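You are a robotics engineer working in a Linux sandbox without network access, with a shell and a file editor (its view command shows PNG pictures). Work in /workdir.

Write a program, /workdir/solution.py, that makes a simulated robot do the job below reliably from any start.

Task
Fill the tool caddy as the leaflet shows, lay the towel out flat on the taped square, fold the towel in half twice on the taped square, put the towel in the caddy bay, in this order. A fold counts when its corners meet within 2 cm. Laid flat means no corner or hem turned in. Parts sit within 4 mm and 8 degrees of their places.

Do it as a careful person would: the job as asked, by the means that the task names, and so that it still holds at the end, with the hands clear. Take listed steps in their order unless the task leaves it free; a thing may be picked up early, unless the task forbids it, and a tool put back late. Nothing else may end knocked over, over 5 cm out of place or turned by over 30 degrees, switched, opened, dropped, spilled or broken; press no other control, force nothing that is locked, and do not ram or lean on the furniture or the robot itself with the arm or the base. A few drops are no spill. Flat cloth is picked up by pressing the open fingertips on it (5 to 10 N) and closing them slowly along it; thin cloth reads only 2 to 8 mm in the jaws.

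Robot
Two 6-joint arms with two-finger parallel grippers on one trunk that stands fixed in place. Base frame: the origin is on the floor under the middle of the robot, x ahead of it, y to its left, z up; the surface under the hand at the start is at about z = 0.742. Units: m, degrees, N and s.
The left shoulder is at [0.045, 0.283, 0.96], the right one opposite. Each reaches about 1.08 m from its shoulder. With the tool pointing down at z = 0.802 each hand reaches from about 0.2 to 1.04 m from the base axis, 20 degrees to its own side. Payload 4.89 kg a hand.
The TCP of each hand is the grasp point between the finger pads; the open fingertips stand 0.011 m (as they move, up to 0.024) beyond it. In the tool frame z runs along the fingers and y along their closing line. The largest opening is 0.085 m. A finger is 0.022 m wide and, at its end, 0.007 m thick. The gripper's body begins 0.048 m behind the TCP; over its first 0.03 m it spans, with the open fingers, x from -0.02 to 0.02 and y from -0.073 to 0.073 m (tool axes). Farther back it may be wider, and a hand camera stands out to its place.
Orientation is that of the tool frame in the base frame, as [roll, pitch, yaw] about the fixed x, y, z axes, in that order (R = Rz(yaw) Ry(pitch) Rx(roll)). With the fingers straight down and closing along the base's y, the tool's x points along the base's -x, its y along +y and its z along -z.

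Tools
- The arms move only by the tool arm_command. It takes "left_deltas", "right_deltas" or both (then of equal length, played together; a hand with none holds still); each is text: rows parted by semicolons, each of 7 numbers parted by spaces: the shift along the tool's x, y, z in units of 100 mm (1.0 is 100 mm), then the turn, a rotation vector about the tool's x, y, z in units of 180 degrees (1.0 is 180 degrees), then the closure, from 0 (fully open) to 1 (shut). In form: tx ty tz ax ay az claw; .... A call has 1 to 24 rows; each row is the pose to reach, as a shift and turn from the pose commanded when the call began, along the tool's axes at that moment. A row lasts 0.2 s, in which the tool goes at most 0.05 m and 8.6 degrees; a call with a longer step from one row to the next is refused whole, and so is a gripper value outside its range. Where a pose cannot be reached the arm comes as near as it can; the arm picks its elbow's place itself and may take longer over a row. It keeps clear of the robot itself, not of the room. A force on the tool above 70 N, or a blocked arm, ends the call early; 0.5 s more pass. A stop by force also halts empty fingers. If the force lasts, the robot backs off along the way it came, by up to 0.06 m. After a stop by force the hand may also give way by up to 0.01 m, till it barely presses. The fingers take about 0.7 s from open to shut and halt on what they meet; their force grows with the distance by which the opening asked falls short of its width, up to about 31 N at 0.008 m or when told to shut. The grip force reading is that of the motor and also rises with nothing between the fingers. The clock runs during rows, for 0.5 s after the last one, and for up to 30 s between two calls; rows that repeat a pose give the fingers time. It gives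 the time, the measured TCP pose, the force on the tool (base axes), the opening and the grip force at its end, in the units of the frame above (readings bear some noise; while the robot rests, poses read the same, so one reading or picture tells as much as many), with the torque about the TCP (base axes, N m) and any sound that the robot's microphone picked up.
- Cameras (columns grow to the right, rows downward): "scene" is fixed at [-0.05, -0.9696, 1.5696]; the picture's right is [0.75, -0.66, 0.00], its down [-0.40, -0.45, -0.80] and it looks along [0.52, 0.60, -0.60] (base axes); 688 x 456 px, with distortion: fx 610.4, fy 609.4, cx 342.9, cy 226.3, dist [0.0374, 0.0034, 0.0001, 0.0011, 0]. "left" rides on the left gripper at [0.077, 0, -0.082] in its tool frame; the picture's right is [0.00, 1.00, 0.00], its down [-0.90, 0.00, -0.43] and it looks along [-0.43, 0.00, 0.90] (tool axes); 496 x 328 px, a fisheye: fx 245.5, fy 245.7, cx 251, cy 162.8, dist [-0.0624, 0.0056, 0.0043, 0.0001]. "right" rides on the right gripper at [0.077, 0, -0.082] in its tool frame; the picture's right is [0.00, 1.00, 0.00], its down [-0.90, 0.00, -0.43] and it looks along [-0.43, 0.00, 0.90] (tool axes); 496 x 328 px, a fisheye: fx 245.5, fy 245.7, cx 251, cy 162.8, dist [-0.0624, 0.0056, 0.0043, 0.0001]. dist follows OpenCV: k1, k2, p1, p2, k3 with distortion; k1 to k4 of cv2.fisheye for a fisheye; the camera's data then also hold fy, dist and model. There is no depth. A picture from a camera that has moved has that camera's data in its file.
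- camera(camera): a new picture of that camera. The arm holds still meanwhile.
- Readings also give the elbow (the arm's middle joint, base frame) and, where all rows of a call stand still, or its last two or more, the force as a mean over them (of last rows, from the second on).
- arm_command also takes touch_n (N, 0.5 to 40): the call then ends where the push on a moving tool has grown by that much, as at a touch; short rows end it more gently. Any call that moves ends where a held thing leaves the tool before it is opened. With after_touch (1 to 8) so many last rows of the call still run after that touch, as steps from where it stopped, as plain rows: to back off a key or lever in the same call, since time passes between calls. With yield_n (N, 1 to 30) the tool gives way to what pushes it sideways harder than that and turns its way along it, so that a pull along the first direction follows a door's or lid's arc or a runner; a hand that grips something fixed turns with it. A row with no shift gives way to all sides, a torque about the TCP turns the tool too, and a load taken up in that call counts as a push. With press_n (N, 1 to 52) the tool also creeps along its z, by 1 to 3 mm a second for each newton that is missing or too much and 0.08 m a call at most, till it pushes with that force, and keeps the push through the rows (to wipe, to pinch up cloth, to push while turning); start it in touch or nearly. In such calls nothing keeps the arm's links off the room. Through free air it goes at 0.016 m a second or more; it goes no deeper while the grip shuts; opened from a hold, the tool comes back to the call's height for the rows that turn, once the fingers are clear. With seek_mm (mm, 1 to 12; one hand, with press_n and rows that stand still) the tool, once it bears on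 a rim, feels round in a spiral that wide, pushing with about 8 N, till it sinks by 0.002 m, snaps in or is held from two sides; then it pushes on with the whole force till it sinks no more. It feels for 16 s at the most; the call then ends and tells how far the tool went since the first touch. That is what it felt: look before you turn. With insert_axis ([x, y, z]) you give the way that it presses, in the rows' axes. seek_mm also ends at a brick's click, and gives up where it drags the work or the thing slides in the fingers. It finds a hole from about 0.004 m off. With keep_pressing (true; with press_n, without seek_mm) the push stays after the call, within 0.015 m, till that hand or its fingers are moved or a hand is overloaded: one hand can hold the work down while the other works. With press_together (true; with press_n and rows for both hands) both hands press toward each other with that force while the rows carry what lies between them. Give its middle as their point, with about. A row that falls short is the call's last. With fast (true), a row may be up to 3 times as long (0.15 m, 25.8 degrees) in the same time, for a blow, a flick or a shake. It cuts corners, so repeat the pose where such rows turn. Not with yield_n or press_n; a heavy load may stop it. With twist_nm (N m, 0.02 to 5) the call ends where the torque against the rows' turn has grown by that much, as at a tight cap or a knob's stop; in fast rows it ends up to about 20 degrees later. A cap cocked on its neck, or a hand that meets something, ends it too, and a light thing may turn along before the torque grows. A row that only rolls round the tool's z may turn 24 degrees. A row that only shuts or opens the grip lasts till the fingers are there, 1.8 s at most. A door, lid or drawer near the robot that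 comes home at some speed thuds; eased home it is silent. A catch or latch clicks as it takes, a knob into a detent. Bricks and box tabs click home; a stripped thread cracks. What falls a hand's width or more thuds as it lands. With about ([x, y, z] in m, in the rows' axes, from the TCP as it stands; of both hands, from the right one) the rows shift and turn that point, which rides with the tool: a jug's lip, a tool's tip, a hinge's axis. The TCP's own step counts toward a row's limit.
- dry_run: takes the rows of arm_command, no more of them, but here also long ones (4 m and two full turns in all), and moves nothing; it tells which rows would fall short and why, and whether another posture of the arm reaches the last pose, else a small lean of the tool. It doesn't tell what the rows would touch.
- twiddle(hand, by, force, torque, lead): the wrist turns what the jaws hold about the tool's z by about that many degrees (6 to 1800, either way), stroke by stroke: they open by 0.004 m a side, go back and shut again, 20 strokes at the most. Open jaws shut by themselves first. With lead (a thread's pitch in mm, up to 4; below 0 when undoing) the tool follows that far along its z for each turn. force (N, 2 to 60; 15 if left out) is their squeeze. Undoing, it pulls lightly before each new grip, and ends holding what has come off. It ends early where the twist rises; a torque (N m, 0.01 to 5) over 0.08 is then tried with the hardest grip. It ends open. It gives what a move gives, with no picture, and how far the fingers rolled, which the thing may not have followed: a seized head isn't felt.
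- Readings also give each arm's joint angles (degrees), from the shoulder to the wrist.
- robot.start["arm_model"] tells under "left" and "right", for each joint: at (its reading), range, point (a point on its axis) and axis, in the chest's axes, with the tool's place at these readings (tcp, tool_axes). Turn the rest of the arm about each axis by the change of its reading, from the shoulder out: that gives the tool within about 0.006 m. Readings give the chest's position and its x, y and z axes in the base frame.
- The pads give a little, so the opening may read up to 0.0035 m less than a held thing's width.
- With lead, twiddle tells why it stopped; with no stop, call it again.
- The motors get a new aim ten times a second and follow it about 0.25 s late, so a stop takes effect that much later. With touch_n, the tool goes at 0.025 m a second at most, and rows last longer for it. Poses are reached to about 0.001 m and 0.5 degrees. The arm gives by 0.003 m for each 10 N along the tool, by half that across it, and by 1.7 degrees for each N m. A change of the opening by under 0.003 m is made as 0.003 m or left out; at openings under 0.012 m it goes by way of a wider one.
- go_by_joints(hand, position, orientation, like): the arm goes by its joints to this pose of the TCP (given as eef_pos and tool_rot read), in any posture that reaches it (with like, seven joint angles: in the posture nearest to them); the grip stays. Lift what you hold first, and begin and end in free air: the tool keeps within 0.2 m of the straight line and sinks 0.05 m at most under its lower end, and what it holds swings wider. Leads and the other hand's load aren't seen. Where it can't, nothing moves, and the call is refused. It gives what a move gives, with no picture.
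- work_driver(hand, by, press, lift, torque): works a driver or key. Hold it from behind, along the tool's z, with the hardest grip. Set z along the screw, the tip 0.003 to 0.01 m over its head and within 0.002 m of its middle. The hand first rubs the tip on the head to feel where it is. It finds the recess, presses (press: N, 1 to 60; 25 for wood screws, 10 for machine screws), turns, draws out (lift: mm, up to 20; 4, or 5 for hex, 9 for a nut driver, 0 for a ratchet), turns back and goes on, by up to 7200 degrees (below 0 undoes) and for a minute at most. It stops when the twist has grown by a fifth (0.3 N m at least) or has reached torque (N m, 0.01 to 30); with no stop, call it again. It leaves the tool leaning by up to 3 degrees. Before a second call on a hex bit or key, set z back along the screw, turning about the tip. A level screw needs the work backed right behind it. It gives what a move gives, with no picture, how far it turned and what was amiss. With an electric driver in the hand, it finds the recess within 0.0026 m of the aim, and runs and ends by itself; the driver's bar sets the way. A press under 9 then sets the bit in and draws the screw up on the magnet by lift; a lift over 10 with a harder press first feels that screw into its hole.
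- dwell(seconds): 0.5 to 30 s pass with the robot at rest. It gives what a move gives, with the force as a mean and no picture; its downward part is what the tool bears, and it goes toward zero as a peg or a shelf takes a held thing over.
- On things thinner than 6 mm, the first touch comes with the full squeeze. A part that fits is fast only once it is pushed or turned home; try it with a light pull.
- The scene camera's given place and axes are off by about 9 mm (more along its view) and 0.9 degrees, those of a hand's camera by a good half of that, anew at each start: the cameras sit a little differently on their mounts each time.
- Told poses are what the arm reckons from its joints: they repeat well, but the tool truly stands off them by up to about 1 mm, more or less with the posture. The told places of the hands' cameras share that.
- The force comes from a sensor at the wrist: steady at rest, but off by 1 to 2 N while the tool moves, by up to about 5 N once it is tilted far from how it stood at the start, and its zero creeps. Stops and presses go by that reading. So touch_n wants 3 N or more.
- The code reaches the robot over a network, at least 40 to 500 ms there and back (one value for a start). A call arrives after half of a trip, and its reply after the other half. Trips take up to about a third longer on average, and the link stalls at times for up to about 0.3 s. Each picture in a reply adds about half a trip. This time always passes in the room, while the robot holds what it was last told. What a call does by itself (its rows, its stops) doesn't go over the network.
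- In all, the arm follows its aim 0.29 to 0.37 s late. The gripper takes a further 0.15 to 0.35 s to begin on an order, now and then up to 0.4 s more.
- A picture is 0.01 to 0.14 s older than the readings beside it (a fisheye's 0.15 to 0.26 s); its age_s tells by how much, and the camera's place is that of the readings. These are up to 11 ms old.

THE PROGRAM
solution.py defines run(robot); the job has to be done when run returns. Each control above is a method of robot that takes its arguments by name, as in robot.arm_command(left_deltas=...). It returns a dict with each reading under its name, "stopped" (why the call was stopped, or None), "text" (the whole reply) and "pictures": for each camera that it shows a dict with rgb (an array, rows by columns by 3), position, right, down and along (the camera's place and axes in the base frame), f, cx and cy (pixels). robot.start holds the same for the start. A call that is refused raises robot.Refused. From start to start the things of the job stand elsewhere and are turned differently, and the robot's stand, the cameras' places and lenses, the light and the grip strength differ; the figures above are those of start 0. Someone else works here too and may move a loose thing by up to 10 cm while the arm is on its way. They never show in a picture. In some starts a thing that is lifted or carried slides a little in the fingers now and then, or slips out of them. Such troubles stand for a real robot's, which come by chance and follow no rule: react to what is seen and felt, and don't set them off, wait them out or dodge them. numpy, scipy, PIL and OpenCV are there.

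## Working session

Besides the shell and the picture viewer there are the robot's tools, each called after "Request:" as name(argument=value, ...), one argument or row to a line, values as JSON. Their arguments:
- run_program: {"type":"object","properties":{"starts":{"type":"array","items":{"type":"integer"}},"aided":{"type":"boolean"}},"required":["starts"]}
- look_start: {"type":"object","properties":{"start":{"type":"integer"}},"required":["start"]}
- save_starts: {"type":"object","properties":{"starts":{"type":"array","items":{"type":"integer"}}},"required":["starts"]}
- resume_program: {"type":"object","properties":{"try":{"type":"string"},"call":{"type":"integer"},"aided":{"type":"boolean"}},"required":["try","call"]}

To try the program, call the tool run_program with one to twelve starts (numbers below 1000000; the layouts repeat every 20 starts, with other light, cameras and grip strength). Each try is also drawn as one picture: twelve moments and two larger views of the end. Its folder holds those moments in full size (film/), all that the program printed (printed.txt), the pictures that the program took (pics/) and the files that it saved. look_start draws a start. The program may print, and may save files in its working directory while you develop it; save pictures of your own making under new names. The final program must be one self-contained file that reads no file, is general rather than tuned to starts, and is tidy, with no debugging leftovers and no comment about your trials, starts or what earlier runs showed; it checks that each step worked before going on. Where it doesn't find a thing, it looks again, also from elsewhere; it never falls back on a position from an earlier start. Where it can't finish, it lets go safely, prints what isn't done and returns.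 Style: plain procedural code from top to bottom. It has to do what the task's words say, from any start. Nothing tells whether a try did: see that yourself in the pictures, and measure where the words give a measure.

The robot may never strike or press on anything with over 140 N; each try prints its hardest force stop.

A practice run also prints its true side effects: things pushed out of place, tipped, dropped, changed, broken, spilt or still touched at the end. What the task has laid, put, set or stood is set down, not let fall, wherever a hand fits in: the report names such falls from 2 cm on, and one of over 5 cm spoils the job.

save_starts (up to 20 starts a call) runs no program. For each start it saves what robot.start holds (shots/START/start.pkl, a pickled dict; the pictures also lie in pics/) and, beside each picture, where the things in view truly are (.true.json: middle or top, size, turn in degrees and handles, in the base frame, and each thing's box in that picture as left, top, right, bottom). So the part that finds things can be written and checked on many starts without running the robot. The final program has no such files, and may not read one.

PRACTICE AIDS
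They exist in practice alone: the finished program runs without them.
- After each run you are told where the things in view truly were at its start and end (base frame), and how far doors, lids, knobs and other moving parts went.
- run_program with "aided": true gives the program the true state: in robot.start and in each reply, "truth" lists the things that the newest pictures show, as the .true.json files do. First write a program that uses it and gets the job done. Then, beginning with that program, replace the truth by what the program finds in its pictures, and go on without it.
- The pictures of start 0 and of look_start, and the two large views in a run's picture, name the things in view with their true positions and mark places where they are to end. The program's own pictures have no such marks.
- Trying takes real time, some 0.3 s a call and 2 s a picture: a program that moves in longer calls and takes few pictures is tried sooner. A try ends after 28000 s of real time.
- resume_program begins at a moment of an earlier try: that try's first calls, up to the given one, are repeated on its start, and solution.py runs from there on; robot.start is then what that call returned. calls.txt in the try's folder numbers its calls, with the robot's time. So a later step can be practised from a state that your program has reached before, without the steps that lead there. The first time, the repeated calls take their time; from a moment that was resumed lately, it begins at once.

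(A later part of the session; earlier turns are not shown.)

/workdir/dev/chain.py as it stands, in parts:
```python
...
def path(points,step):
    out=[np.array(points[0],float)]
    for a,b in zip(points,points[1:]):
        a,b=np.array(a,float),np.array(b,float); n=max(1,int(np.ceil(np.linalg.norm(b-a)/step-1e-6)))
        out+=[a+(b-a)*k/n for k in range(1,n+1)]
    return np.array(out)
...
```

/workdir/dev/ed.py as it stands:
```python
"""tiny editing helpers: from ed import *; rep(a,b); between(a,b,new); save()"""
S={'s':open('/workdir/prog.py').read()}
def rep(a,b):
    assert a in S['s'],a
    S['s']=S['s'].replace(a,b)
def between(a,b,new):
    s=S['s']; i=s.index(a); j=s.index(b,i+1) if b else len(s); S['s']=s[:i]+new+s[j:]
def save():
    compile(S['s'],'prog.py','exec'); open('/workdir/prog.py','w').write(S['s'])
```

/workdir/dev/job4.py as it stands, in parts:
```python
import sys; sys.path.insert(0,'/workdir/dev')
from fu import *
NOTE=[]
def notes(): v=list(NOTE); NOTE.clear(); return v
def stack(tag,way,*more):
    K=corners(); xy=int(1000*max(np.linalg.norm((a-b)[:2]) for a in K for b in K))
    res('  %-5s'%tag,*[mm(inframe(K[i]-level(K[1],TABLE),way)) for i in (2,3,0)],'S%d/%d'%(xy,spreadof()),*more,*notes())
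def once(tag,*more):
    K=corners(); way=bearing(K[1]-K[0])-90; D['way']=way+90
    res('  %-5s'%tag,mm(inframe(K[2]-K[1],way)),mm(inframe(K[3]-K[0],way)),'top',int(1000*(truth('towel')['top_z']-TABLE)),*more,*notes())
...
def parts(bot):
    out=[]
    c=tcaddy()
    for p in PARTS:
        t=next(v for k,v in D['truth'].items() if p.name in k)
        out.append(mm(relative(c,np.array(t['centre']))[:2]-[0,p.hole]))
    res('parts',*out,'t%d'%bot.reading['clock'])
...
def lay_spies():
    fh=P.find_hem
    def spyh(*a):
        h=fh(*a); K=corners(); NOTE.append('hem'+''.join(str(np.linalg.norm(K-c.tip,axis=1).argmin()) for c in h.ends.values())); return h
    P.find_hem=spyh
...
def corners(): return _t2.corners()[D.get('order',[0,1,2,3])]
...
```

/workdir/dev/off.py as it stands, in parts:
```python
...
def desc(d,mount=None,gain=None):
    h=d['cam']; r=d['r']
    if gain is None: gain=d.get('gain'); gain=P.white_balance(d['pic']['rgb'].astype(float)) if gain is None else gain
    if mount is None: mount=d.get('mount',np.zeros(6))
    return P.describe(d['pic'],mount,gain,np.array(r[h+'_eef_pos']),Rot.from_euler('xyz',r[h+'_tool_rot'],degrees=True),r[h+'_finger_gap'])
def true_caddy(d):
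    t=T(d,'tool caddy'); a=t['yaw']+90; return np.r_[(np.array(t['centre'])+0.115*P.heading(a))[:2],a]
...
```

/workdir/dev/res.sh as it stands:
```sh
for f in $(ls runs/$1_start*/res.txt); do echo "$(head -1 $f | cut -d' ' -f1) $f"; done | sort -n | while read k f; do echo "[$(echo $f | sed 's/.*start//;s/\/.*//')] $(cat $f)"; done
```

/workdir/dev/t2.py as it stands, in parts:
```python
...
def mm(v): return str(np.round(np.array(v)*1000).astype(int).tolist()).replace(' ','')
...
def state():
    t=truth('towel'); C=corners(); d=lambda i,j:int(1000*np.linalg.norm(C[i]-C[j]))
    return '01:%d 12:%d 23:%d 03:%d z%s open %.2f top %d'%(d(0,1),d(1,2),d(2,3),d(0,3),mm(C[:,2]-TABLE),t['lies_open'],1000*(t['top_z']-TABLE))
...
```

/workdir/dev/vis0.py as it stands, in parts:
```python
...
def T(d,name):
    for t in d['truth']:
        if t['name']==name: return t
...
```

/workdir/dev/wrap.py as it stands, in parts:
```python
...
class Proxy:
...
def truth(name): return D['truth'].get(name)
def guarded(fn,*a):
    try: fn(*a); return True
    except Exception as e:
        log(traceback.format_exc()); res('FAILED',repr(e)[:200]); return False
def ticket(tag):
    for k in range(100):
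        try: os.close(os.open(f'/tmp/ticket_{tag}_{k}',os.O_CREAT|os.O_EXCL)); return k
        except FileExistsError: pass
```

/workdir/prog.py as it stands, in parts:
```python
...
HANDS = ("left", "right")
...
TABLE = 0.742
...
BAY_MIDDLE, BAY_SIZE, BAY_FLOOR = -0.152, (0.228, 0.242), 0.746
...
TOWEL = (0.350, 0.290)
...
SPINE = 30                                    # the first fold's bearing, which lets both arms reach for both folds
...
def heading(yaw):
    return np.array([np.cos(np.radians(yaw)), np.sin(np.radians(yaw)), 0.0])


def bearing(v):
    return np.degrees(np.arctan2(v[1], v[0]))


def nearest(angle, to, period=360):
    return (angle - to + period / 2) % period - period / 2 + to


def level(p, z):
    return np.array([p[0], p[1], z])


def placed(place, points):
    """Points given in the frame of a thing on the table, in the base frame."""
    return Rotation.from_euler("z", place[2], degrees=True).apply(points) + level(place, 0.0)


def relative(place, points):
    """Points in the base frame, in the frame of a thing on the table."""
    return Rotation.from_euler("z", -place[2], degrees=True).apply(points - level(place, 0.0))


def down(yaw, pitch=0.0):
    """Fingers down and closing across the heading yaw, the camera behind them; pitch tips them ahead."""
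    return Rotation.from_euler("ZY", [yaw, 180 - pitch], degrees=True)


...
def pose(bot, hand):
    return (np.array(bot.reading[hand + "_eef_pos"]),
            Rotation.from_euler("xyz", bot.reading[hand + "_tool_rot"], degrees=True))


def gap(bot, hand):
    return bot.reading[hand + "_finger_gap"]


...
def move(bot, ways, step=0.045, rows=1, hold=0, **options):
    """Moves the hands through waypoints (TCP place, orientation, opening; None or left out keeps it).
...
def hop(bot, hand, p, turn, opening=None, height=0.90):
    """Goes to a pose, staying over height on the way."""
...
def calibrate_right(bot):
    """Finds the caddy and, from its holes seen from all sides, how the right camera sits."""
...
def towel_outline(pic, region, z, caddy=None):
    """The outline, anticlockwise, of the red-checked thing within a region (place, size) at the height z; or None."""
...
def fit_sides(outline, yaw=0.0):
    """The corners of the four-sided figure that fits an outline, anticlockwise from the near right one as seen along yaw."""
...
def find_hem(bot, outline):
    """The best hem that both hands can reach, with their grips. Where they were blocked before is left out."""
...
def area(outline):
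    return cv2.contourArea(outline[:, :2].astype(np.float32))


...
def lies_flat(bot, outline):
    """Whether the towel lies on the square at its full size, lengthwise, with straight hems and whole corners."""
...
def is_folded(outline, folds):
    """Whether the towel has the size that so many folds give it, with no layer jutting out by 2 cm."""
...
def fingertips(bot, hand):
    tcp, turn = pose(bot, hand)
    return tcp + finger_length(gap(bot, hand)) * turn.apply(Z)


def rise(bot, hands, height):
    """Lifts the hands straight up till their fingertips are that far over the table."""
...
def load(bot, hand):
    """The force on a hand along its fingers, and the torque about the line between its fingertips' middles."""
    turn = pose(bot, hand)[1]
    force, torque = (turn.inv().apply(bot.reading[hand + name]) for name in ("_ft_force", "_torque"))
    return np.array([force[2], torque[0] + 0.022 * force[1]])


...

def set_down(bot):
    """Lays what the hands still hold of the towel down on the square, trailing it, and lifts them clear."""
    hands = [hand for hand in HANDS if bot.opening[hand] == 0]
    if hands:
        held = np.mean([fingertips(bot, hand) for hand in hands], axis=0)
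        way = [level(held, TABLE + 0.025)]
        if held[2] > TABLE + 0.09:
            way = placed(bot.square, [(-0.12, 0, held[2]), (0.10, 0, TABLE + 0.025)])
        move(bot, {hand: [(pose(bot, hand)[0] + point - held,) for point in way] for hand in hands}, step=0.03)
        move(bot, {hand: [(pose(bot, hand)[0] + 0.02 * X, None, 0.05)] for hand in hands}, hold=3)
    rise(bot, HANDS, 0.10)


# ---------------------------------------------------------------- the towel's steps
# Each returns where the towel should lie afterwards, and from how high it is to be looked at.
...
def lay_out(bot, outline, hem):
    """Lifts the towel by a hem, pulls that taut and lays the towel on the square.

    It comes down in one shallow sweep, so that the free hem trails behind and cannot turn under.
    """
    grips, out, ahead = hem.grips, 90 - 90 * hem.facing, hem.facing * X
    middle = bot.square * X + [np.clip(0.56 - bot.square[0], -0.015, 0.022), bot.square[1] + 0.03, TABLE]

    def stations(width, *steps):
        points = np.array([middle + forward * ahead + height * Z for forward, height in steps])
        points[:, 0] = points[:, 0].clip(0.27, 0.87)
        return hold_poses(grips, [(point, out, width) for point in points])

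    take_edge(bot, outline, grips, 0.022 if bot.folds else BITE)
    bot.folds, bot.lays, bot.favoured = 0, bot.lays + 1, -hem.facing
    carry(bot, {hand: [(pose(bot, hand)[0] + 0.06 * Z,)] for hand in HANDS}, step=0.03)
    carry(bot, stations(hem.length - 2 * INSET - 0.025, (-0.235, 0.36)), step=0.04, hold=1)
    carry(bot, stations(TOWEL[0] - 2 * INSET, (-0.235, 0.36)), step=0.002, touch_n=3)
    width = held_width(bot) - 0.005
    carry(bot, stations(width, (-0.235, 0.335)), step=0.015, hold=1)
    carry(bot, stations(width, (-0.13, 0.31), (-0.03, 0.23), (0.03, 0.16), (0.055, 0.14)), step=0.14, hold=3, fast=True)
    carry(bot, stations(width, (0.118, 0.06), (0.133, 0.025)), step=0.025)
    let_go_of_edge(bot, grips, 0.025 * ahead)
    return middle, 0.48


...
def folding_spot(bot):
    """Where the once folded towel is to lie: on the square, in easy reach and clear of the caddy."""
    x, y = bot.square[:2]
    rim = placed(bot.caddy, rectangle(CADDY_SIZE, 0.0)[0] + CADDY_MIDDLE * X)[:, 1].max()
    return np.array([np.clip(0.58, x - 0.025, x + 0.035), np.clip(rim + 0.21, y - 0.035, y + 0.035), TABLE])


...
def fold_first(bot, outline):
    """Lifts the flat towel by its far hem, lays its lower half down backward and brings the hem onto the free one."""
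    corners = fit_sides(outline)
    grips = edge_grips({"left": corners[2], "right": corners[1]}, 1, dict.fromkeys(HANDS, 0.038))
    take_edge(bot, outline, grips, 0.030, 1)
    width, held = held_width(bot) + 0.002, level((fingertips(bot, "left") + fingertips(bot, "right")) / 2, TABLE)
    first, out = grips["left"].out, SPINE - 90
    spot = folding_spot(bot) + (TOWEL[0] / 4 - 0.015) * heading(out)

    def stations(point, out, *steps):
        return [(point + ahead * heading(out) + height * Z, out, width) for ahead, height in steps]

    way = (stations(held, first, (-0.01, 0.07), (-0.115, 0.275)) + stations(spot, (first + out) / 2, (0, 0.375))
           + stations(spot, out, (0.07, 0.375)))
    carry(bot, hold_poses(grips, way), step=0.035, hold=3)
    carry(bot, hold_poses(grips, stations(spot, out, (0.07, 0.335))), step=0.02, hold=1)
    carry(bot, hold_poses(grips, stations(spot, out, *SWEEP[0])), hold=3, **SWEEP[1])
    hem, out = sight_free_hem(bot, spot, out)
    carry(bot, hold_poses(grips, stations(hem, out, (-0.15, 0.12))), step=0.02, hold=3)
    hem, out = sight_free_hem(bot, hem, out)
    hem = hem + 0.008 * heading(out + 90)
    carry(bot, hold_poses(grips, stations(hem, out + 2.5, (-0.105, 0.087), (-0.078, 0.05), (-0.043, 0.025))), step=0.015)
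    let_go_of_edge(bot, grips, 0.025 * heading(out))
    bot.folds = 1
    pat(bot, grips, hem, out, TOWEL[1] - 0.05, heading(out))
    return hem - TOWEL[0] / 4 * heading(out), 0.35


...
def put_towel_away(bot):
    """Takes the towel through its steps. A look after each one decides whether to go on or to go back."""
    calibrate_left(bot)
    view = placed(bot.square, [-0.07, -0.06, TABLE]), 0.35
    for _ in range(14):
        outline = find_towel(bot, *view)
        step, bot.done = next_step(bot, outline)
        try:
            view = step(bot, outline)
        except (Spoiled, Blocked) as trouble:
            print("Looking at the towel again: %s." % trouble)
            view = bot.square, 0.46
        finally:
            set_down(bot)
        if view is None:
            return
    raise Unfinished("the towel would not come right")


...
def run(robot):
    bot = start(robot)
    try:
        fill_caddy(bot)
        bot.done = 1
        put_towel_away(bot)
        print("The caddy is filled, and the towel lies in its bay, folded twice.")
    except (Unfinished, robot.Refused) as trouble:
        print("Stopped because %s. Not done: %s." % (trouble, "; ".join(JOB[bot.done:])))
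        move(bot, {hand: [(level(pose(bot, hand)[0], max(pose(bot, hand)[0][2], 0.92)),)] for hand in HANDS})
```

```bash
cd /workdir && python - <<'E'
import sys; sys.path.insert(0,'/workdir/dev')
from ed import *
between('def set_down','# ---------------------------------------------------------------- the towel\'s steps','''def set_down(bot):
    """Lays what the hands still hold of the towel down on the square, trailing it, and lifts them clear."""
    hands = [hand for hand in HANDS if bot.opening[hand] == 0]
    if any(gap(bot, hand) > 0.0005 for hand in hands):
        held = np.mean([fingertips(bot, hand) for hand in hands], axis=0)
        way = [level(held, TABLE + 0.025)]
        if held[2] > TABLE + 0.09:
            way = placed(bot.square, [(-0.12, 0, held[2]), (0.10, 0, TABLE + 0.025)])
        move(bot, {hand: [(pose(bot, hand)[0] + point - held,) for point in way] for hand in hands}, step=0.03)
        move(bot, {hand: [(None, None, 0.05)] for hand in hands}, hold=3)
    rise(bot, HANDS, 0.10)


''')
rep('''            view = bot.square, 0.46
        finally:
            set_down(bot)
''','''            set_down(bot)
            view = bot.square, 0.46
''')
rep("    middle = bot.square * X + [np.clip(0.56 - bot.square[0], -0.015, 0.022), bot.square[1] + 0.03, TABLE]",
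    "    middle = placed(bot.square, [np.clip(0.56 - bot.square[0], -0.015, 0.022), 0.03, TABLE])")
rep("    spot = folding_spot(bot) + (TOWEL[0] / 4 - 0.015) * heading(out)","    spot = folding_spot(bot) + 0.075 * heading(out) + 0.01 * heading(SPINE)")
rep('''        move(bot, {hand: [(level(pose(bot, hand)[0], max(pose(bot, hand)[0][2], 0.92)),)] for hand in HANDS})
''','''        if any(bot.opening[hand] == 0 for hand in HANDS) and bot.done:
            set_down(bot)
''')
save()
E
cat > dev/job5.py <<'E'
import sys; sys.path.insert(0,'/workdir/dev')
from job4 import *
def harness(robot,fill=False):
    shutil.copy('/workdir/prog.py','prog_used.py')
    st=P.start
    def start(r): D['bot']=b=st(r); return b
    P.start=start
    P.print=lambda *a:res('PRINT',*a)
    op=P.pinch
    def spyp(bot,G,b,*a):
        try: op(bot,G,b,*a)
        finally: NOTE.append('g'+mm(np.array([gap(bot,h) for h in G])*10))
    P.pinch=spyp
    lay_spies()
    ll=P.layer_left_behind
    def spyl(bot,g):
        D['tag']='lifted'; v=ll(bot,g); NOTE.append('left%d z%d'%(v,1000*(corners()[1][2]-TABLE))); return v
    P.layer_left_behind=spyl
    sc=P.sight_corner
    def spyc(*a):
        v=sc(*a)
        if v is None: NOTE.append('miss'+a[1][0])
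        return v
    P.sight_corner=spyc
    fc=P.fill_caddy
    def fill_(bot):
        if fill: fc(bot); parts(bot)
        else: hop(bot,'left',np.array([0.45,0.45,1.05]),down(0)); calibrate_right(bot); hop(bot,'right',np.array([0.40,-0.40,1.05]),down(45))
    P.fill_caddy=fill_
    vt=P.view_towel
    def spyv(bot,*a): D['tag']=['look','once','twice'][bot.folds]; return vt(bot,*a)
    P.view_towel=spyv
    ns=P.next_step
    def spyn(bot,o):
        step,k=ns(bot,o); name='->'+step.__name__
        if bot.folds==2: stack('TWICE',D.get('way',30),name)
        elif bot.folds==1:
            K=corners(); q=fit_sides(o,30); u=heading(bearing(K[1]-K[0])-90)
            once('ONCE','len',mm([(K[1]-q[2])@u,(K[0]-q[3])@u]),'at',mm((q.mean(0)-bot.square)[:2]),name)
        elif bot.lays: res('lay',state().split(' ',4)[4],'a%.3f'%(P.area(o)/np.prod(TOWEL)),*notes(),name)
        elif bot.drawn_out: NOTE.append('drawn')
        if k==2:
            D.pop('order',0); K=corners(); q=fit_sides(o); D['order']=[int(np.linalg.norm(K-c,axis=1).argmin()) for c in q[[0,3,2,1]]]
        return step,k
    P.next_step=spyn
    lb=P.lies_in_bay
    def spyb(bot):
        D['tag']='bay'; v=lb(bot)
        stack('BAY',nearest(bot.caddy[2],0,90),v,'centre',mm(relative(bot.caddy,np.array(truth('towel')['centre']))[:2]-[BAY_MIDDLE,0]),'t%d'%bot.reading['clock']); return v
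    P.lies_in_bay=spyb
    guarded(P.run,Proxy(robot))
E
cat > solution.py <<'E'
import sys; sys.path.insert(0,'/workdir/dev')
from job5 import *
def run(robot):
    k=ticket('aa')
    if k%2: P.SWEEP=((-0.035,0.31),(-0.135,0.23),(-0.205,0.16),(-0.24,0.14)),dict(step=0.14,fast=True)
    res('fast' if k%2 else 'slow')
    harness(robot,fill=k%3==0)
E
cd dev; cat > o27.py <<'E'
from off import *
from types import SimpleNamespace as NS
for s in (442,443,440,467,466):
  for f in sorted(glob.glob('/workdir/runs/0[45][09]_start%d/p01[3-7]_left_find_towel.pkl'%s))[:4]:
    d=pickle.load(open(f,'rb')); t=T(d,'towel'); p=desc(d); K=np.array(t['own_corners'])
    if not T(d,'tool caddy'): continue
    c=true_caddy(d); o=P.towel_outline(p,((*t['centre'][:2],0),(0.7,0.7)),P.TABLE+0.002,c); bot=NS(caddy=c,favoured=1,blocked=[],lays=0,square=np.array([.5,.26,0]))
    h=P.find_hem(bot,o); print(s,[int(np.linalg.norm(K-e.tip,axis=1).argmin()) for e in h.ends.values()],[round(e.score,2) for e in h.ends.values()],P.lies_flat(bot,o),P.is_folded(o,1))
for tag,n in (('once',1),('twice',2)):
  print(tag,[P.is_folded(P.towel_outline(desc(d),((*T(d,'towel')['centre'][:2],0),(0.7,0.7)),P.TABLE+0.002,true_caddy(d) if T(d,'tool caddy') else None),n) for d in (pickle.load(open(f,'rb')) for f in sorted(glob.glob('/workdir/runs/04[89]_start*/p0*_left_%s.pkl'%tag)))])
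E
python o27.py
```

```text
442 [3, 2] [np.float64(0.34), np.float64(0.86)] False False
442 [3, 2] [np.float64(0.13), np.float64(0.67)] False False
442 [3, 2] [np.float64(0.03), np.float64(0.71)] False False
443 [3, 2] [np.float64(0.79), np.float64(0.86)] False False
443 [3, 2] [np.float64(0.73), np.float64(0.58)] False False
440 [3, 2] [np.float64(0.65), np.float64(0.75)] False False
440 [3, 2] [np.float64(0.63), np.float64(0.66)] False False
440 [0, 3] [np.float64(-0.17), np.float64(0.75)] False False
467 [3, 2] [np.float64(0.44), np.float64(0.79)] False False
467 [3, 2] [np.float64(0.81), np.float64(0.74)] False False
466 [3, 2] [np.float64(0.43), np.float64(0.59)] False False
466 [3, 2] [np.float64(0.33), np.float64(0.52)] False False
466 [3, 2] [np.float64(0.1), np.float64(0.58)] False False
once [True, True, True, True, True, True, True, True, True, True, True, True, True, True, True, True, True, True, True, True]
twice [True, True, True, True, True, True, True, True, True, True, True, True, True, True, True, True, True, True, True]
```

Request:
run_program(
  starts=[542,562,582,527,547,526,546,460,480,463,416,419],
  aided=true,
)

```text
start 542: the program ran to its end; ended at 316 s after 172 calls; force stops 0; side effects: none; picture: runs/052_start542/film.png
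truly, at the start (base frame, m): tool caddy middle [0.447, -0.068, 0.756], turned -161.0 degrees; agate mortar middle [0.327, -0.325, 0.761], turned -90.0 degrees; brass sieve middle [0.4, -0.325, 0.76], turned -90.0 degrees; agate pestle middle [0.458, -0.325, 0.783], turned -90.0 degrees; powder brush middle [0.509, -0.325, 0.797], turned -90.0 degrees; micro spatula middle [0.56, -0.325, 0.802], turned -90.0 degrees; towel middle [0.4, 0.183, 0.759], its own corners [[0.331, 0.112, 0.743], [0.33, 0.197, 0.762], [0.423, 0.341, 0.743], [0.489, 0.111, 0.764]], 33% lying open; taped square top [0.5, 0.26, 0.742], turned -90.0 degrees; caddy bay top [0.435, -0.034, 0.746], turned -161.0 degrees; grinding kit leaflet middle [0.755, -0.2, 0.875], turned -98.0 degrees; white drying tray middle [0.44, -0.325, 0.754], turned -90.0 degrees
truly, at the end (base frame, m): tool caddy middle [0.447, -0.068, 0.756], turned -161.0 degrees; agate mortar middle [0.327, -0.325, 0.761], turned -90.0 degrees; brass sieve middle [0.4, -0.325, 0.76], turned -90.0 degrees; agate pestle middle [0.458, -0.325, 0.783], turned -90.0 degrees; powder brush middle [0.509, -0.325, 0.797], turned -90.0 degrees; micro spatula middle [0.56, -0.325, 0.802], turned -90.0 degrees; towel middle [0.441, -0.037, 0.753], its own corners [[0.538, -0.088, 0.752], [0.501, -0.089, 0.747], [0.536, -0.083, 0.747], [0.537, -0.085, 0.748]], 24% lying open; taped square top [0.5, 0.26, 0.742], turned -90.0 degrees; caddy bay top [0.435, -0.034, 0.746], turned -161.0 degrees; white drying tray middle [0.44, -0.325, 0.754], turned -90.0 degrees; grinding kit leaflet middle [0.755, -0.2, 0.875], turned -98.0 degrees

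start 562: the program ran to its end; ended at 314 s after 144 calls; force stops 0; side effects: none; picture: runs/052_start562/film.png
truly, at the start (base frame, m): tool caddy middle [0.447, -0.068, 0.756], turned -161.0 degrees; agate mortar middle [0.327, -0.325, 0.761], turned -90.0 degrees; brass sieve middle [0.4, -0.325, 0.76], turned -90.0 degrees; agate pestle middle [0.458, -0.325, 0.783], turned -90.0 degrees; powder brush middle [0.509, -0.325, 0.797], turned -90.0 degrees; micro spatula middle [0.56, -0.325, 0.802], turned -90.0 degrees; towel middle [0.4, 0.183, 0.759], its own corners [[0.331, 0.112, 0.743], [0.33, 0.197, 0.762], [0.423, 0.341, 0.743], [0.489, 0.111, 0.764]], 33% lying open; taped square top [0.5, 0.26, 0.742], turned -90.0 degrees; caddy bay top [0.435, -0.034, 0.746], turned -161.0 degrees; grinding kit leaflet middle [0.755, -0.2, 0.875], turned -98.0 degrees; white drying tray middle [0.44, -0.325, 0.754], turned -90.0 degrees
truly, at the end (base frame, m): tool caddy middle [0.447, -0.068, 0.756], turned -161.0 degrees; agate mortar middle [0.327, -0.325, 0.761], turned -90.0 degrees; brass sieve middle [0.4, -0.325, 0.76], turned -90.0 degrees; agate pestle middle [0.458, -0.325, 0.783], turned -90.0 degrees; powder brush middle [0.509, -0.325, 0.797], turned -90.0 degrees; micro spatula middle [0.56, -0.325, 0.802], turned -90.0 degrees; towel middle [0.439, -0.034, 0.752], its own corners [[0.538, -0.081, 0.755], [0.515, -0.07, 0.747], [0.541, -0.073, 0.747], [0.541, -0.081, 0.748]], 26% lying open; taped square top [0.5, 0.26, 0.742], turned -90.0 degrees; caddy bay top [0.435, -0.034, 0.746], turned -161.0 degrees; white drying tray middle [0.44, -0.325, 0.754], turned -90.0 degrees; grinding kit leaflet middle [0.755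, -0.2, 0.875], turned -98.0 degrees

start 582: the program ran to its end; ended at 489 s after 283 calls; force stops 0; side effects: none; picture: runs/052_start582/film.png
truly, at the start (base frame, m): tool caddy middle [0.447, -0.068, 0.756], turned -161.0 degrees; agate mortar middle [0.327, -0.325, 0.761], turned -90.0 degrees; brass sieve middle [0.4, -0.325, 0.76], turned -90.0 degrees; agate pestle middle [0.458, -0.325, 0.783], turned -90.0 degrees; powder brush middle [0.509, -0.325, 0.797], turned -90.0 degrees; micro spatula middle [0.56, -0.325, 0.802], turned -90.0 degrees; towel middle [0.4, 0.183, 0.759], its own corners [[0.331, 0.112, 0.743], [0.33, 0.197, 0.762], [0.423, 0.341, 0.743], [0.489, 0.111, 0.764]], 33% lying open; taped square top [0.5, 0.26, 0.742], turned -90.0 degrees; caddy bay top [0.435, -0.034, 0.746], turned -161.0 degrees; grinding kit leaflet middle [0.755, -0.2, 0.875], turned -98.0 degrees; white drying tray middle [0.44, -0.325, 0.754], turned -90.0 degrees
truly, at the end (base frame, m): tool caddy middle [0.447, -0.069, 0.756], turned -161.0 degrees; agate mortar middle [0.569, -0.148, 0.775], turned -73.0 degrees; brass sieve middle [0.505, -0.171, 0.776], turned -70.0 degrees; agate pestle middle [0.456, -0.187, 0.785], turned -71.0 degrees; powder brush middle [0.419, -0.2, 0.799], turned -71.0 degrees; micro spatula middle [0.385, -0.212, 0.804], turned -161.0 degrees; towel middle [0.438, -0.039, 0.753], its own corners [[0.541, -0.084, 0.753], [0.52, -0.098, 0.747], [0.531, -0.087, 0.747], [0.543, -0.09, 0.747]], 26% lying open; taped square top [0.5, 0.26, 0.742], turned -90.0 degrees; caddy bay top [0.435, -0.034, 0.746], turned -161.0 degrees; white drying tray middle [0.44, -0.325, 0.754], turned -90.0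 degrees; grinding kit leaflet middle [0.755, -0.2, 0.875], turned -98.0 degrees

start 527: the program ran to its end; ended at 387 s after 190 calls; force stops 0; side effects: none; picture: runs/052_start527/film.png
truly, at the start (base frame, m): tool caddy middle [0.609, -0.26, 0.756], turned -100.0 degrees; agate mortar middle [0.486, -0.478, 0.761], turned -88.0 degrees; brass sieve middle [0.559, -0.476, 0.76], turned -88.0 degrees; agate pestle middle [0.617, -0.473, 0.783], turned -88.0 degrees; powder brush middle [0.668, -0.471, 0.797], turned -88.0 degrees; micro spatula middle [0.719, -0.469, 0.802], turned -88.0 degrees; towel middle [0.59, 0.035, 0.759], its own corners [[0.546, -0.03, 0.743], [0.525, 0.072, 0.756], [0.586, 0.193, 0.744], [0.682, -0.026, 0.743]], 32% lying open; taped square top [0.65, 0.11, 0.742], turned -90.0 degrees; caddy bay top [0.573, -0.254, 0.746], turned -100.0 degrees; white drying tray middle [0.599, -0.474, 0.754], turned -88.0 degrees; grinding kit leaflet middle [0.918, -0.372, 0.875], turned -95.0 degrees
truly, at the end (base frame, m): tool caddy middle [0.609, -0.26, 0.756], turned -100.0 degrees; agate mortar middle [0.486, -0.478, 0.761], turned -88.0 degrees; brass sieve middle [0.559, -0.476, 0.76], turned -88.0 degrees; agate pestle middle [0.617, -0.473, 0.783], turned -88.0 degrees; powder brush middle [0.668, -0.471, 0.797], turned -88.0 degrees; micro spatula middle [0.719, -0.469, 0.802], turned -88.0 degrees; towel middle [0.57, -0.252, 0.754], its own corners [[0.64, -0.34, 0.749], [0.616, -0.341, 0.747], [0.63, -0.338, 0.747], [0.642, -0.342, 0.747]], 25% lying open; taped square top [0.65, 0.11, 0.742], turned -90.0 degrees; caddy bay top [0.573, -0.254, 0.746], turned -100.0 degrees; white drying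 tray middle [0.599, -0.474, 0.754], turned -88.0 degrees; grinding kit leaflet middle [0.918, -0.372, 0.875], turned -95.0 degrees

start 547: the program ran to its end; ended at 278 s after 144 calls; force stops 0; side effects: none; picture: runs/052_start547/film.png
truly, at the start (base frame, m): tool caddy middle [0.609, -0.26, 0.756], turned -100.0 degrees; agate mortar middle [0.486, -0.478, 0.761], turned -88.0 degrees; brass sieve middle [0.559, -0.475, 0.76], turned -88.0 degrees; agate pestle middle [0.617, -0.473, 0.783], turned -88.0 degrees; powder brush middle [0.668, -0.471, 0.797], turned -88.0 degrees; micro spatula middle [0.719, -0.469, 0.802], turned -88.0 degrees; towel middle [0.59, 0.035, 0.759], its own corners [[0.546, -0.03, 0.743], [0.525, 0.073, 0.756], [0.586, 0.193, 0.744], [0.682, -0.026, 0.743]], 32% lying open; taped square top [0.65, 0.11, 0.742], turned -90.0 degrees; caddy bay top [0.573, -0.253, 0.746], turned -100.0 degrees; grinding kit leaflet middle [0.918, -0.371, 0.875], turned -95.0 degrees; white drying tray middle [0.599, -0.474, 0.754], turned -88.0 degrees
truly, at the end (base frame, m): tool caddy middle [0.609, -0.26, 0.756], turned -100.0 degrees; agate mortar middle [0.486, -0.478, 0.761], turned -88.0 degrees; brass sieve middle [0.559, -0.475, 0.76], turned -88.0 degrees; agate pestle middle [0.617, -0.473, 0.783], turned -88.0 degrees; powder brush middle [0.668, -0.471, 0.797], turned -88.0 degrees; micro spatula middle [0.719, -0.469, 0.802], turned -88.0 degrees; towel middle [0.574, -0.256, 0.754], its own corners [[0.64, -0.343, 0.754], [0.624, -0.347, 0.747], [0.637, -0.346, 0.748], [0.642, -0.344, 0.751]], 25% lying open; taped square top [0.65, 0.11, 0.742], turned -90.0 degrees; caddy bay top [0.573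, -0.254, 0.746], turned -100.0 degrees; white drying tray middle [0.599, -0.474, 0.754], turned -88.0 degrees; grinding kit leaflet middle [0.918, -0.371, 0.875], turned -95.0 degrees

start 526: the program ran to its end; ended at 304 s after 172 calls; force stops 0; side effects: none; picture: runs/052_start526/film.png
truly, at the start (base frame, m): tool caddy middle [0.627, -0.119, 0.756], turned -92.0 degrees; agate mortar middle [0.485, -0.328, 0.761], turned -91.0 degrees; brass sieve middle [0.558, -0.329, 0.76], turned -91.0 degrees; agate pestle middle [0.616, -0.329, 0.783], turned -91.0 degrees; powder brush middle [0.667, -0.33, 0.797], turned -91.0 degrees; micro spatula middle [0.718, -0.33, 0.802], turned -91.0 degrees; towel middle [0.572, 0.261, 0.759], its own corners [[0.525, 0.195, 0.743], [0.511, 0.3, 0.743], [0.59, 0.402, 0.743], [0.658, 0.211, 0.743]], 32% lying open; taped square top [0.65, 0.26, 0.742], turned -90.0 degrees; caddy bay top [0.591, -0.117, 0.746], turned -92.0 degrees; white drying tray middle [0.598, -0.329, 0.754], turned -91.0 degrees
truly, at the end (base frame, m): tool caddy middle [0.627, -0.119, 0.756], turned -92.0 degrees; agate mortar middle [0.485, -0.328, 0.761], turned -91.0 degrees; brass sieve middle [0.558, -0.329, 0.76], turned -91.0 degrees; agate pestle middle [0.616, -0.329, 0.783], turned -91.0 degrees; powder brush middle [0.667, -0.33, 0.797], turned -91.0 degrees; micro spatula middle [0.718, -0.33, 0.802], turned -91.0 degrees; towel middle [0.588, -0.121, 0.754], its own corners [[0.66, -0.196, 0.758], [0.666, -0.186, 0.747], [0.669, -0.186, 0.748], [0.678, -0.194, 0.755]], 25% lying open; taped square top [0.65, 0.26, 0.742], turned -90.0 degrees; caddy bay top [0.591, -0.117, 0.746], turned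 -92.0 degrees; white drying tray middle [0.598, -0.329, 0.754], turned -91.0 degrees; grinding kit leaflet middle [0.914, -0.254, 0.875], turned -93.0 degrees

start 546: the program ran to its end; ended at 488 s after 240 calls; force stops 0; side effects: none; picture: runs/052_start546/film.png
truly, at the start (base frame, m): tool caddy middle [0.627, -0.119, 0.756], turned -92.0 degrees; agate mortar middle [0.485, -0.328, 0.761], turned -91.0 degrees; brass sieve middle [0.558, -0.329, 0.76], turned -91.0 degrees; agate pestle middle [0.616, -0.329, 0.783], turned -91.0 degrees; powder brush middle [0.667, -0.33, 0.797], turned -91.0 degrees; micro spatula middle [0.718, -0.33, 0.802], turned -91.0 degrees; towel middle [0.572, 0.261, 0.759], its own corners [[0.525, 0.195, 0.743], [0.511, 0.3, 0.743], [0.59, 0.402, 0.743], [0.658, 0.211, 0.743]], 32% lying open; taped square top [0.65, 0.26, 0.742], turned -90.0 degrees; caddy bay top [0.591, -0.117, 0.746], turned -92.0 degrees; white drying tray middle [0.598, -0.329, 0.754], turned -91.0 degrees; grinding kit leaflet middle [0.914, -0.254, 0.875], turned -93.0 degrees
truly, at the end (base frame, m): tool caddy middle [0.627, -0.119, 0.756], turned -92.0 degrees; agate mortar middle [0.745, -0.032, 0.775], turned -2.0 degrees; brass sieve middle [0.743, -0.1, 0.776], turned -1.0 degrees; agate pestle middle [0.742, -0.151, 0.785], turned -2.0 degrees; powder brush middle [0.74, -0.191, 0.799], turned -2.0 degrees; micro spatula middle [0.739, -0.227, 0.804], turned -92.0 degrees; towel middle [0.591, -0.12, 0.752], its own corners [[0.668, -0.198, 0.754], [0.667, -0.194, 0.747], [0.678, -0.189, 0.747], [0.671, -0.198, 0.752]], 25% lying open; taped square top [0.65, 0.26, 0.742], turned -90.0 degrees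; caddy bay top [0.591, -0.117, 0.746], turned -92.0 degrees; white drying tray middle [0.598, -0.329, 0.754], turned -91.0 degrees; grinding kit leaflet middle [0.914, -0.254, 0.875], turned -93.0 degrees

start 460: the program ran to its end; ended at 415 s after 228 calls; force stops 0; side effects: none; picture: runs/052_start460/film.png
truly, at the start (base frame, m): tool caddy middle [0.571, -0.225, 0.756], turned -93.0 degrees; agate mortar middle [0.483, -0.423, 0.761], turned -94.0 degrees; brass sieve middle [0.556, -0.428, 0.76], turned -94.0 degrees; agate pestle middle [0.614, -0.432, 0.783], turned -94.0 degrees; powder brush middle [0.664, -0.436, 0.797], turned -94.0 degrees; micro spatula middle [0.715, -0.439, 0.802], turned -94.0 degrees; towel middle [0.616, 0.096, 0.76], its own corners [[0.59, 0.02, 0.743], [0.549, 0.112, 0.743], [0.603, 0.226, 0.743], [0.725, 0.074, 0.743]], 30% lying open; taped square top [0.65, 0.16, 0.742], turned -90.0 degrees; caddy bay top [0.534, -0.223, 0.746], turned -93.0 degrees; grinding kit leaflet middle [0.891, -0.361, 0.875], turned -95.0 degrees; white drying tray middle [0.596, -0.431, 0.754], turned -94.0 degrees
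truly, at the end (base frame, m): tool caddy middle [0.572, -0.222, 0.756], turned -93.0 degrees; agate mortar middle [0.691, -0.139, 0.775], turned -3.0 degrees; brass sieve middle [0.688, -0.206, 0.776], turned -3.0 degrees; agate pestle middle [0.685, -0.257, 0.785], turned -3.0 degrees; powder brush middle [0.683, -0.297, 0.799], turned -3.0 degrees; micro spatula middle [0.681, -0.332, 0.804], turned -93.0 degrees; towel middle [0.524, -0.211, 0.756], its own corners [[0.594, -0.306, 0.749], [0.582, -0.262, 0.747], [0.602, -0.256, 0.747], [0.598, -0.304, 0.747]], 25% lying open; taped square top [0.65, 0.16, 0.742], turned -90.0 degrees; caddy bay top [0.536, -0.221, 0.746], turned -93.0 degrees; white drying tray middle [0.596, -0.431, 0.754], turned -94.0 degrees; grinding kit leaflet middle [0.891, -0.361, 0.875], turned -95.0 degrees

start 480: the program ran to its end; ended at 339 s after 184 calls; force stops 0; side effects: none; picture: runs/052_start480/film.png
truly, at the start (base frame, m): tool caddy middle [0.571, -0.225, 0.756], turned -93.0 degrees; agate mortar middle [0.483, -0.423, 0.761], turned -94.0 degrees; brass sieve middle [0.556, -0.428, 0.76], turned -94.0 degrees; agate pestle middle [0.614, -0.432, 0.783], turned -94.0 degrees; powder brush middle [0.664, -0.436, 0.797], turned -94.0 degrees; micro spatula middle [0.715, -0.439, 0.802], turned -94.0 degrees; towel middle [0.616, 0.096, 0.76], its own corners [[0.59, 0.02, 0.743], [0.549, 0.112, 0.743], [0.603, 0.226, 0.743], [0.725, 0.074, 0.743]], 30% lying open; taped square top [0.65, 0.16, 0.742], turned -90.0 degrees; caddy bay top [0.534, -0.223, 0.746], turned -93.0 degrees; white drying tray middle [0.596, -0.431, 0.754], turned -94.0 degrees; grinding kit leaflet middle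 [0.891, -0.361, 0.875], turned -95.0 degrees
truly, at the end (base frame, m): tool caddy middle [0.571, -0.225, 0.756], turned -92.0 degrees; agate mortar middle [0.483, -0.423, 0.761], turned -94.0 degrees; brass sieve middle [0.556, -0.428, 0.76], turned -94.0 degrees; agate pestle middle [0.614, -0.432, 0.783], turned -94.0 degrees; powder brush middle [0.664, -0.436, 0.797], turned -94.0 degrees; micro spatula middle [0.715, -0.439, 0.802], turned -94.0 degrees; towel middle [0.533, -0.229, 0.753], its own corners [[0.611, -0.314, 0.749], [0.593, -0.306, 0.747], [0.603, -0.285, 0.747], [0.611, -0.312, 0.748]], 25% lying open; taped square top [0.65, 0.16, 0.742], turned -90.0 degrees; caddy bay top [0.534, -0.223, 0.746], turned -92.0 degrees; white drying tray middle [0.596, -0.431, 0.754], turned -94.0 degrees; grinding kit leaflet middle [0.891, -0.361, 0.875], turned -95.0 degrees

start 463: the program ran to its end; ended at 247 s after 135 calls; force stops 0; side effects: none; picture: runs/052_start463/film.png
truly, at the start (base frame, m): tool caddy middle [0.522, -0.098, 0.756], turned 178.0 degrees; agate mortar middle [0.377, -0.325, 0.761], turned -90.0 degrees; brass sieve middle [0.45, -0.325, 0.76], turned -90.0 degrees; agate pestle middle [0.508, -0.325, 0.783], turned -90.0 degrees; powder brush middle [0.559, -0.325, 0.797], turned -90.0 degrees; micro spatula middle [0.61, -0.325, 0.802], turned -90.0 degrees; towel middle [0.438, 0.155, 0.758], its own corners [[0.396, 0.101, 0.743], [0.373, 0.196, 0.757], [0.438, 0.306, 0.743], [0.537, 0.076, 0.743]], 32% lying open; taped square top [0.55, 0.26, 0.742], turned -90.0 degrees; caddy bay top [0.524, -0.062, 0.746], turned 178.0 degrees; grinding kit leaflet middle [0.825, -0.132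, 0.875], turned -96.0 degrees; white drying tray middle [0.49, -0.325, 0.754], turned -90.0 degrees
truly, at the end (base frame, m): tool caddy middle [0.522, -0.098, 0.756], turned 178.0 degrees; agate mortar middle [0.377, -0.325, 0.761], turned -90.0 degrees; brass sieve middle [0.45, -0.325, 0.76], turned -90.0 degrees; agate pestle middle [0.508, -0.325, 0.783], turned -90.0 degrees; powder brush middle [0.559, -0.325, 0.797], turned -90.0 degrees; micro spatula middle [0.61, -0.325, 0.802], turned -90.0 degrees; towel middle [0.519, -0.059, 0.754], its own corners [[0.595, -0.131, 0.756], [0.587, -0.134, 0.747], [0.596, -0.139, 0.749], [0.599, -0.135, 0.753]], 25% lying open; taped square top [0.55, 0.26, 0.742], turned -90.0 degrees; caddy bay top [0.524, -0.062, 0.746], turned 178.0 degrees; grinding kit leaflet middle [0.825, -0.132, 0.875], turned -96.0 degrees; white drying tray middle [0.49, -0.325, 0.754], turned -90.0 degrees

start 416: the program ran to its end; ended at 450 s after 226 calls; force stops 0; side effects: none; picture: runs/052_start416/film.png
truly, at the start (base frame, m): tool caddy middle [0.556, -0.236, 0.756], turned -92.0 degrees; agate mortar middle [0.427, -0.425, 0.761], turned -90.0 degrees; brass sieve middle [0.5, -0.425, 0.76], turned -90.0 degrees; agate pestle middle [0.558, -0.425, 0.783], turned -90.0 degrees; powder brush middle [0.609, -0.425, 0.797], turned -90.0 degrees; micro spatula middle [0.66, -0.425, 0.802], turned -90.0 degrees; towel middle [0.538, 0.105, 0.761], its own corners [[0.503, 0.056, 0.743], [0.475, 0.144, 0.763], [0.528, 0.254, 0.743], [0.649, 0.052, 0.743]], 31% lying open; taped square top [0.6, 0.16, 0.742], turned -90.0 degrees; caddy bay top [0.52, -0.235, 0.746], turned -92.0 degrees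; white drying tray middle [0.54, -0.425, 0.754], turned -90.0 degrees; grinding kit leaflet middle [0.88, -0.246, 0.875], turned -75.0 degrees
truly, at the end (base frame, m): tool caddy middle [0.556, -0.236, 0.756], turned -92.0 degrees; agate mortar middle [0.674, -0.151, 0.775], turned -2.0 degrees; brass sieve middle [0.671, -0.218, 0.776], turned -2.0 degrees; agate pestle middle [0.67, -0.27, 0.785], turned -10.0 degrees; powder brush middle [0.669, -0.309, 0.799], turned -2.0 degrees; micro spatula middle [0.667, -0.345, 0.804], turned -92.0 degrees; towel middle [0.522, -0.232, 0.754], its own corners [[0.596, -0.315, 0.754], [0.59, -0.31, 0.747], [0.6, -0.304, 0.748], [0.6, -0.307, 0.752]], 25% lying open; taped square top [0.6, 0.16, 0.742], turned -90.0 degrees; caddy bay top [0.52, -0.235, 0.746], turned -92.0 degrees; white drying tray middle [0.54, -0.425, 0.754], turned -90.0 degrees; grinding kit leaflet middle [0.88, -0.246, 0.875], turned -75.0 degrees

start 419: the program ran to its end; ended at 321 s after 165 calls; force stops 0; side effects: none; picture: runs/052_start419/film.png
truly, at the start (base frame, m): tool caddy middle [0.563, -0.135, 0.756], turned -90.0 degrees; agate mortar middle [0.477, -0.325, 0.761], turned -90.0 degrees; brass sieve middle [0.55, -0.325, 0.76], turned -90.0 degrees; agate pestle middle [0.608, -0.325, 0.783], turned -90.0 degrees; powder brush middle [0.659, -0.325, 0.797], turned -90.0 degrees; micro spatula middle [0.71, -0.325, 0.802], turned -90.0 degrees; towel middle [0.624, 0.205, 0.759], its own corners [[0.56, 0.149, 0.743], [0.554, 0.249, 0.76], [0.66, 0.366, 0.743], [0.717, 0.119, 0.743]], 35% lying open; taped square top [0.65, 0.26, 0.742], turned -90.0 degrees; caddy bay top [0.527,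 -0.135, 0.746], turned -90.0 degrees; white drying tray middle [0.59, -0.325, 0.754], turned -90.0 degrees
truly, at the end (base frame, m): tool caddy middle [0.563, -0.135, 0.756], turned -90.0 degrees; agate mortar middle [0.477, -0.325, 0.761], turned -90.0 degrees; brass sieve middle [0.55, -0.325, 0.76], turned -90.0 degrees; agate pestle middle [0.608, -0.325, 0.783], turned -90.0 degrees; powder brush middle [0.659, -0.325, 0.797], turned -90.0 degrees; micro spatula middle [0.71, -0.325, 0.802], turned -90.0 degrees; towel middle [0.534, -0.135, 0.752], its own corners [[0.62, -0.208, 0.751], [0.603, -0.206, 0.747], [0.616, -0.2, 0.747], [0.621, -0.211, 0.748]], 25% lying open; taped square top [0.65, 0.26, 0.742], turned -90.0 degrees; caddy bay top [0.527, -0.135, 0.746], turned -90.0 degrees; white drying tray middle [0.59, -0.325, 0.754], turned -90.0 degrees; grinding kit leaflet middle [0.923, -0.193, 0.875], turned -70.0 degrees
```

```bash
cd /workdir; bash dev/res.sh 052
```

```text
[416] fast
parts [0,0] [-1,0] [0,0] [0,0] [0,0] t195
lay z[1,1,1,2] open 0.98 top 10 a1.021 hem32 g[24,28] ->fold_first
  ONCE  [-4,3,1] [-9,5,2] top 13 len [179,178] at [-26,-18] ->fold_second g[24,28]
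  TWICE [3,5,2] [5,9,9] [-1,1,12] S10/12 ->stow g[48,68]
  BAY   [10,6,6] [10,3,10] [6,-5,12] S11/13 True centre [2,2] t448 g[48] left0 z72
PRINT The caddy is filled, and the towel lies in its bay, folded twice.
[463] fast
lay z[1,1,1,2] open 0.97 top 10 a1.029 hem32 g[31,27] ->fold_first
  ONCE  [16,22,0] [-1,9,2] top 11 len [161,179] at [29,33] ->fold_second g[27,31] missl missl
  TWICE [22,-16,1] [33,-7,7] [30,3,7] S33/33 ->stow g[51,37]
  BAY   [9,-5,7] [12,-1,11] [8,3,14] S12/13 True centre [-1,-4] t246 g[51] left0 z73
PRINT The caddy is filled, and the towel lies in its bay, folded twice.
[526] fast
lay z[1,1,1,1] open 0.91 top 23 a0.957 hem32 drawn hem32 g[23,29] ->spread
lay z[2,3,1,1] open 0.99 top 14 a1.023 hem01 g[29,23] ->fold_first
  ONCE  [-6,4,-2] [-1,9,3] top 11 len [181,180] at [-28,-31] ->fold_second g[23,32]
  TWICE [4,7,3] [17,5,9] [-10,17,8] S29/29 ->stow g[52,40]
  BAY   [3,0,6] [12,-8,13] [-6,-10,16] S18/18 True centre [-4,-3] t304 g[76] left0 z78
PRINT The caddy is filled, and the towel lies in its bay, folded twice.
[546] fast
parts [0,2] [0,1] [1,2] [0,1] [1,1] t200
lay z[1,1,4,1] open 0.97 top 14 a1.015 hem32 drawn hem32 g[29,44] ->fold_first
  ONCE  [-4,4,1] [-1,7,2] top 16 len [182,179] at [-34,-30] ->fold_second g[29,39]
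  TWICE [7,4,2] [9,0,8] [5,2,12] S8/12 ->stow g[47,29]
  BAY   [11,5,5] [4,-4,10] [1,-4,12] S13/15 True centre [1,-3] t486 g[81] left0 z66
PRINT The caddy is filled, and the towel lies in its bay, folded twice.
[547] fast
lay z[1,1,1,1] open 0.97 top 9 a1.025 hem32 drawn hem32 g[32,36] ->fold_first
  ONCE  [-3,4,1] [-4,4,2] top 10 len [181,178] at [-24,-1] ->fold_second g[29,29]
  TWICE [5,3,2] [8,5,9] [5,8,13] S9/15 ->stow g[44,65]
  BAY   [13,3,6] [17,6,9] [15,7,12] S18/18 True centre [2,-3] t278 g[65] left0 z66
PRINT The caddy is filled, and the towel lies in its bay, folded twice.
[562] fast
lay z[2,14,1,13] open 0.99 top 14 a1.026 hem32 drawn hem32 g[27,24] ->fold_first
  ONCE  [18,16,0] [-1,9,18] top 19 len [161,178] at [30,51] ->fold_second g[32,24] missl missl
  TWICE [18,-17,1] [19,-19,5] [15,-18,13] S27/27 ->stow g[48,80]
  BAY   [24,-11,5] [21,-19,6] [18,-18,13] S28/28 True centre [2,4] t313 g[60] left0 z62
PRINT The caddy is filled, and the towel lies in its bay, folded twice.
[419] slow
lay z[1,1,1,1] open 0.98 top 9 a1.027 hem32 g[29,41] ->fold_first
  ONCE  [-1,6,0] [2,6,1] top 7 len [182,179] at [-25,-35] ->fold_second g[32,29]
  TWICE [6,2,2] [9,-4,9] [3,-1,12] S10/12 ->stow g[55,67]
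  TWICE [10,2,1] [12,-7,4] [9,-6,6] S14/14 ->stow g[104] left1 z1
  BAY   [13,6,5] [18,-5,6] [17,-2,9] S18/18 True centre [7,-2] t320 g[55] left0 z69
PRINT The caddy is filled, and the towel lies in its bay, folded twice.
[460] slow
parts [-1,0] [0,0] [0,1] [0,0] [0,1] t192
lay z[1,1,1,2] open 0.98 top 11 a1.025 hem32 g[24,28] ->fold_first
  ONCE  [1,6,1] [5,8,-1] top 12 len [177,175] at [-20,-35] ->fold_second g[24,41]
  TWICE [7,-1,2] [8,-2,10] [2,6,12] S9/12 ->stow g[41,52]
  BAY   [20,7,5] [18,-41,5] [14,-43,7] S50/50 True centre [-11,9] t415 g[64] left0 z68
PRINT The caddy is filled, and the towel lies in its bay, folded twice.
[480] slow
lay z[1,1,1,1] open 0.96 top 20 a1.008 hem32 g[19,29] ->spread
lay z[2,2,1,9] open 0.98 top 12 a1.025 hem01 g[24,24] ->fold_first
  ONCE  [-3,2,1] [-6,6,5] top 12 len [183,181] at [-23,-31] ->fold_second g[24,29]
  TWICE [3,3,2] [10,-3,8] [7,-2,12] S10/13 ->stow g[36,65]
  TWICE [8,2,1] [17,-6,5] [15,-8,7] S18/18 ->stow g[77] left1 z32
  BAY   [9,21,5] [18,-5,6] [18,-7,7] S30/30 True centre [-1,-6] t338 g[67] left0 z73
PRINT The caddy is filled, and the towel lies in its bay, folded twice.
[527] slow
lay z[1,1,1,3] open 0.99 top 12 a1.042 hem32 drawn hem32 g[28,32] ->spread
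lay z[1,1,2,3] open 0.98 top 12 a1.035 hem32 g[28,35] ->fold_first
  ONCE  [-4,5,1] [-2,7,2] top 12 len [180,178] at [-20,-7] ->fold_second g[35,32]
  TWICE [8,4,2] [13,11,5] [10,11,9] S17/17 ->stow g[63,32]
  TWICE [11,7,1] [20,3,1] [17,-3,6] S20/20 ->stow g[59] left1 z3
  BAY   [13,5,5] [26,4,5] [23,5,7] S26/26 True centre [-3,0] t386 g[73] left0 z70
PRINT The caddy is filled, and the towel lies in its bay, folded twice.
[542] slow
lay z[2,15,2,5] open 0.99 top 15 a1.044 hem32 drawn hem32 g[27,32] ->fold_first
  ONCE  [19,16,0] [-5,12,15] top 16 len [161,179] at [38,32] ->fold_second g[27,40] missl missl
  TWICE [17,-17,1] [21,-15,1] [17,-16,16] S25/27 ->stow g[52,48]
  TWICE [23,-14,1] [26,-15,2] [25,-13,8] S30/30 ->stow g[88] left1 z1
  BAY   [35,-6,5] [35,-8,6] [35,-11,10] S37/37 True centre [5,5] t316 g[60] left0 z66
PRINT The caddy is filled, and the towel lies in its bay, folded twice.
[582] slow
parts [-1,0] [0,0] [0,0] [0,0] [0,0] t161
lay z[2,16,1,16] open 0.98 top 16 a1.042 hem32 drawn hem32 g[28,40] ->spread
lay z[3,3,1,11] open 0.97 top 11 a1.049 hem01 g[24,24] ->fold_first
  ONCE  [-4,3,1] [2,10,10] top 14 len [184,178] at [41,46] ->fold_second g[16,20]
  TWICE [5,5,1] [16,1,1] [6,6,14] S16/17 ->stow g[44,28]
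  TWICE [11,6,1] [23,3,1] [16,5,9] S23/23 ->stow g[40] left1 z25
  BAY   [14,7,5] [24,0,5] [24,6,11] S25/25 True centre [7,2] t488 g[48] left0 z67
PRINT The caddy is filled, and the towel lies in its bay, folded twice.
```

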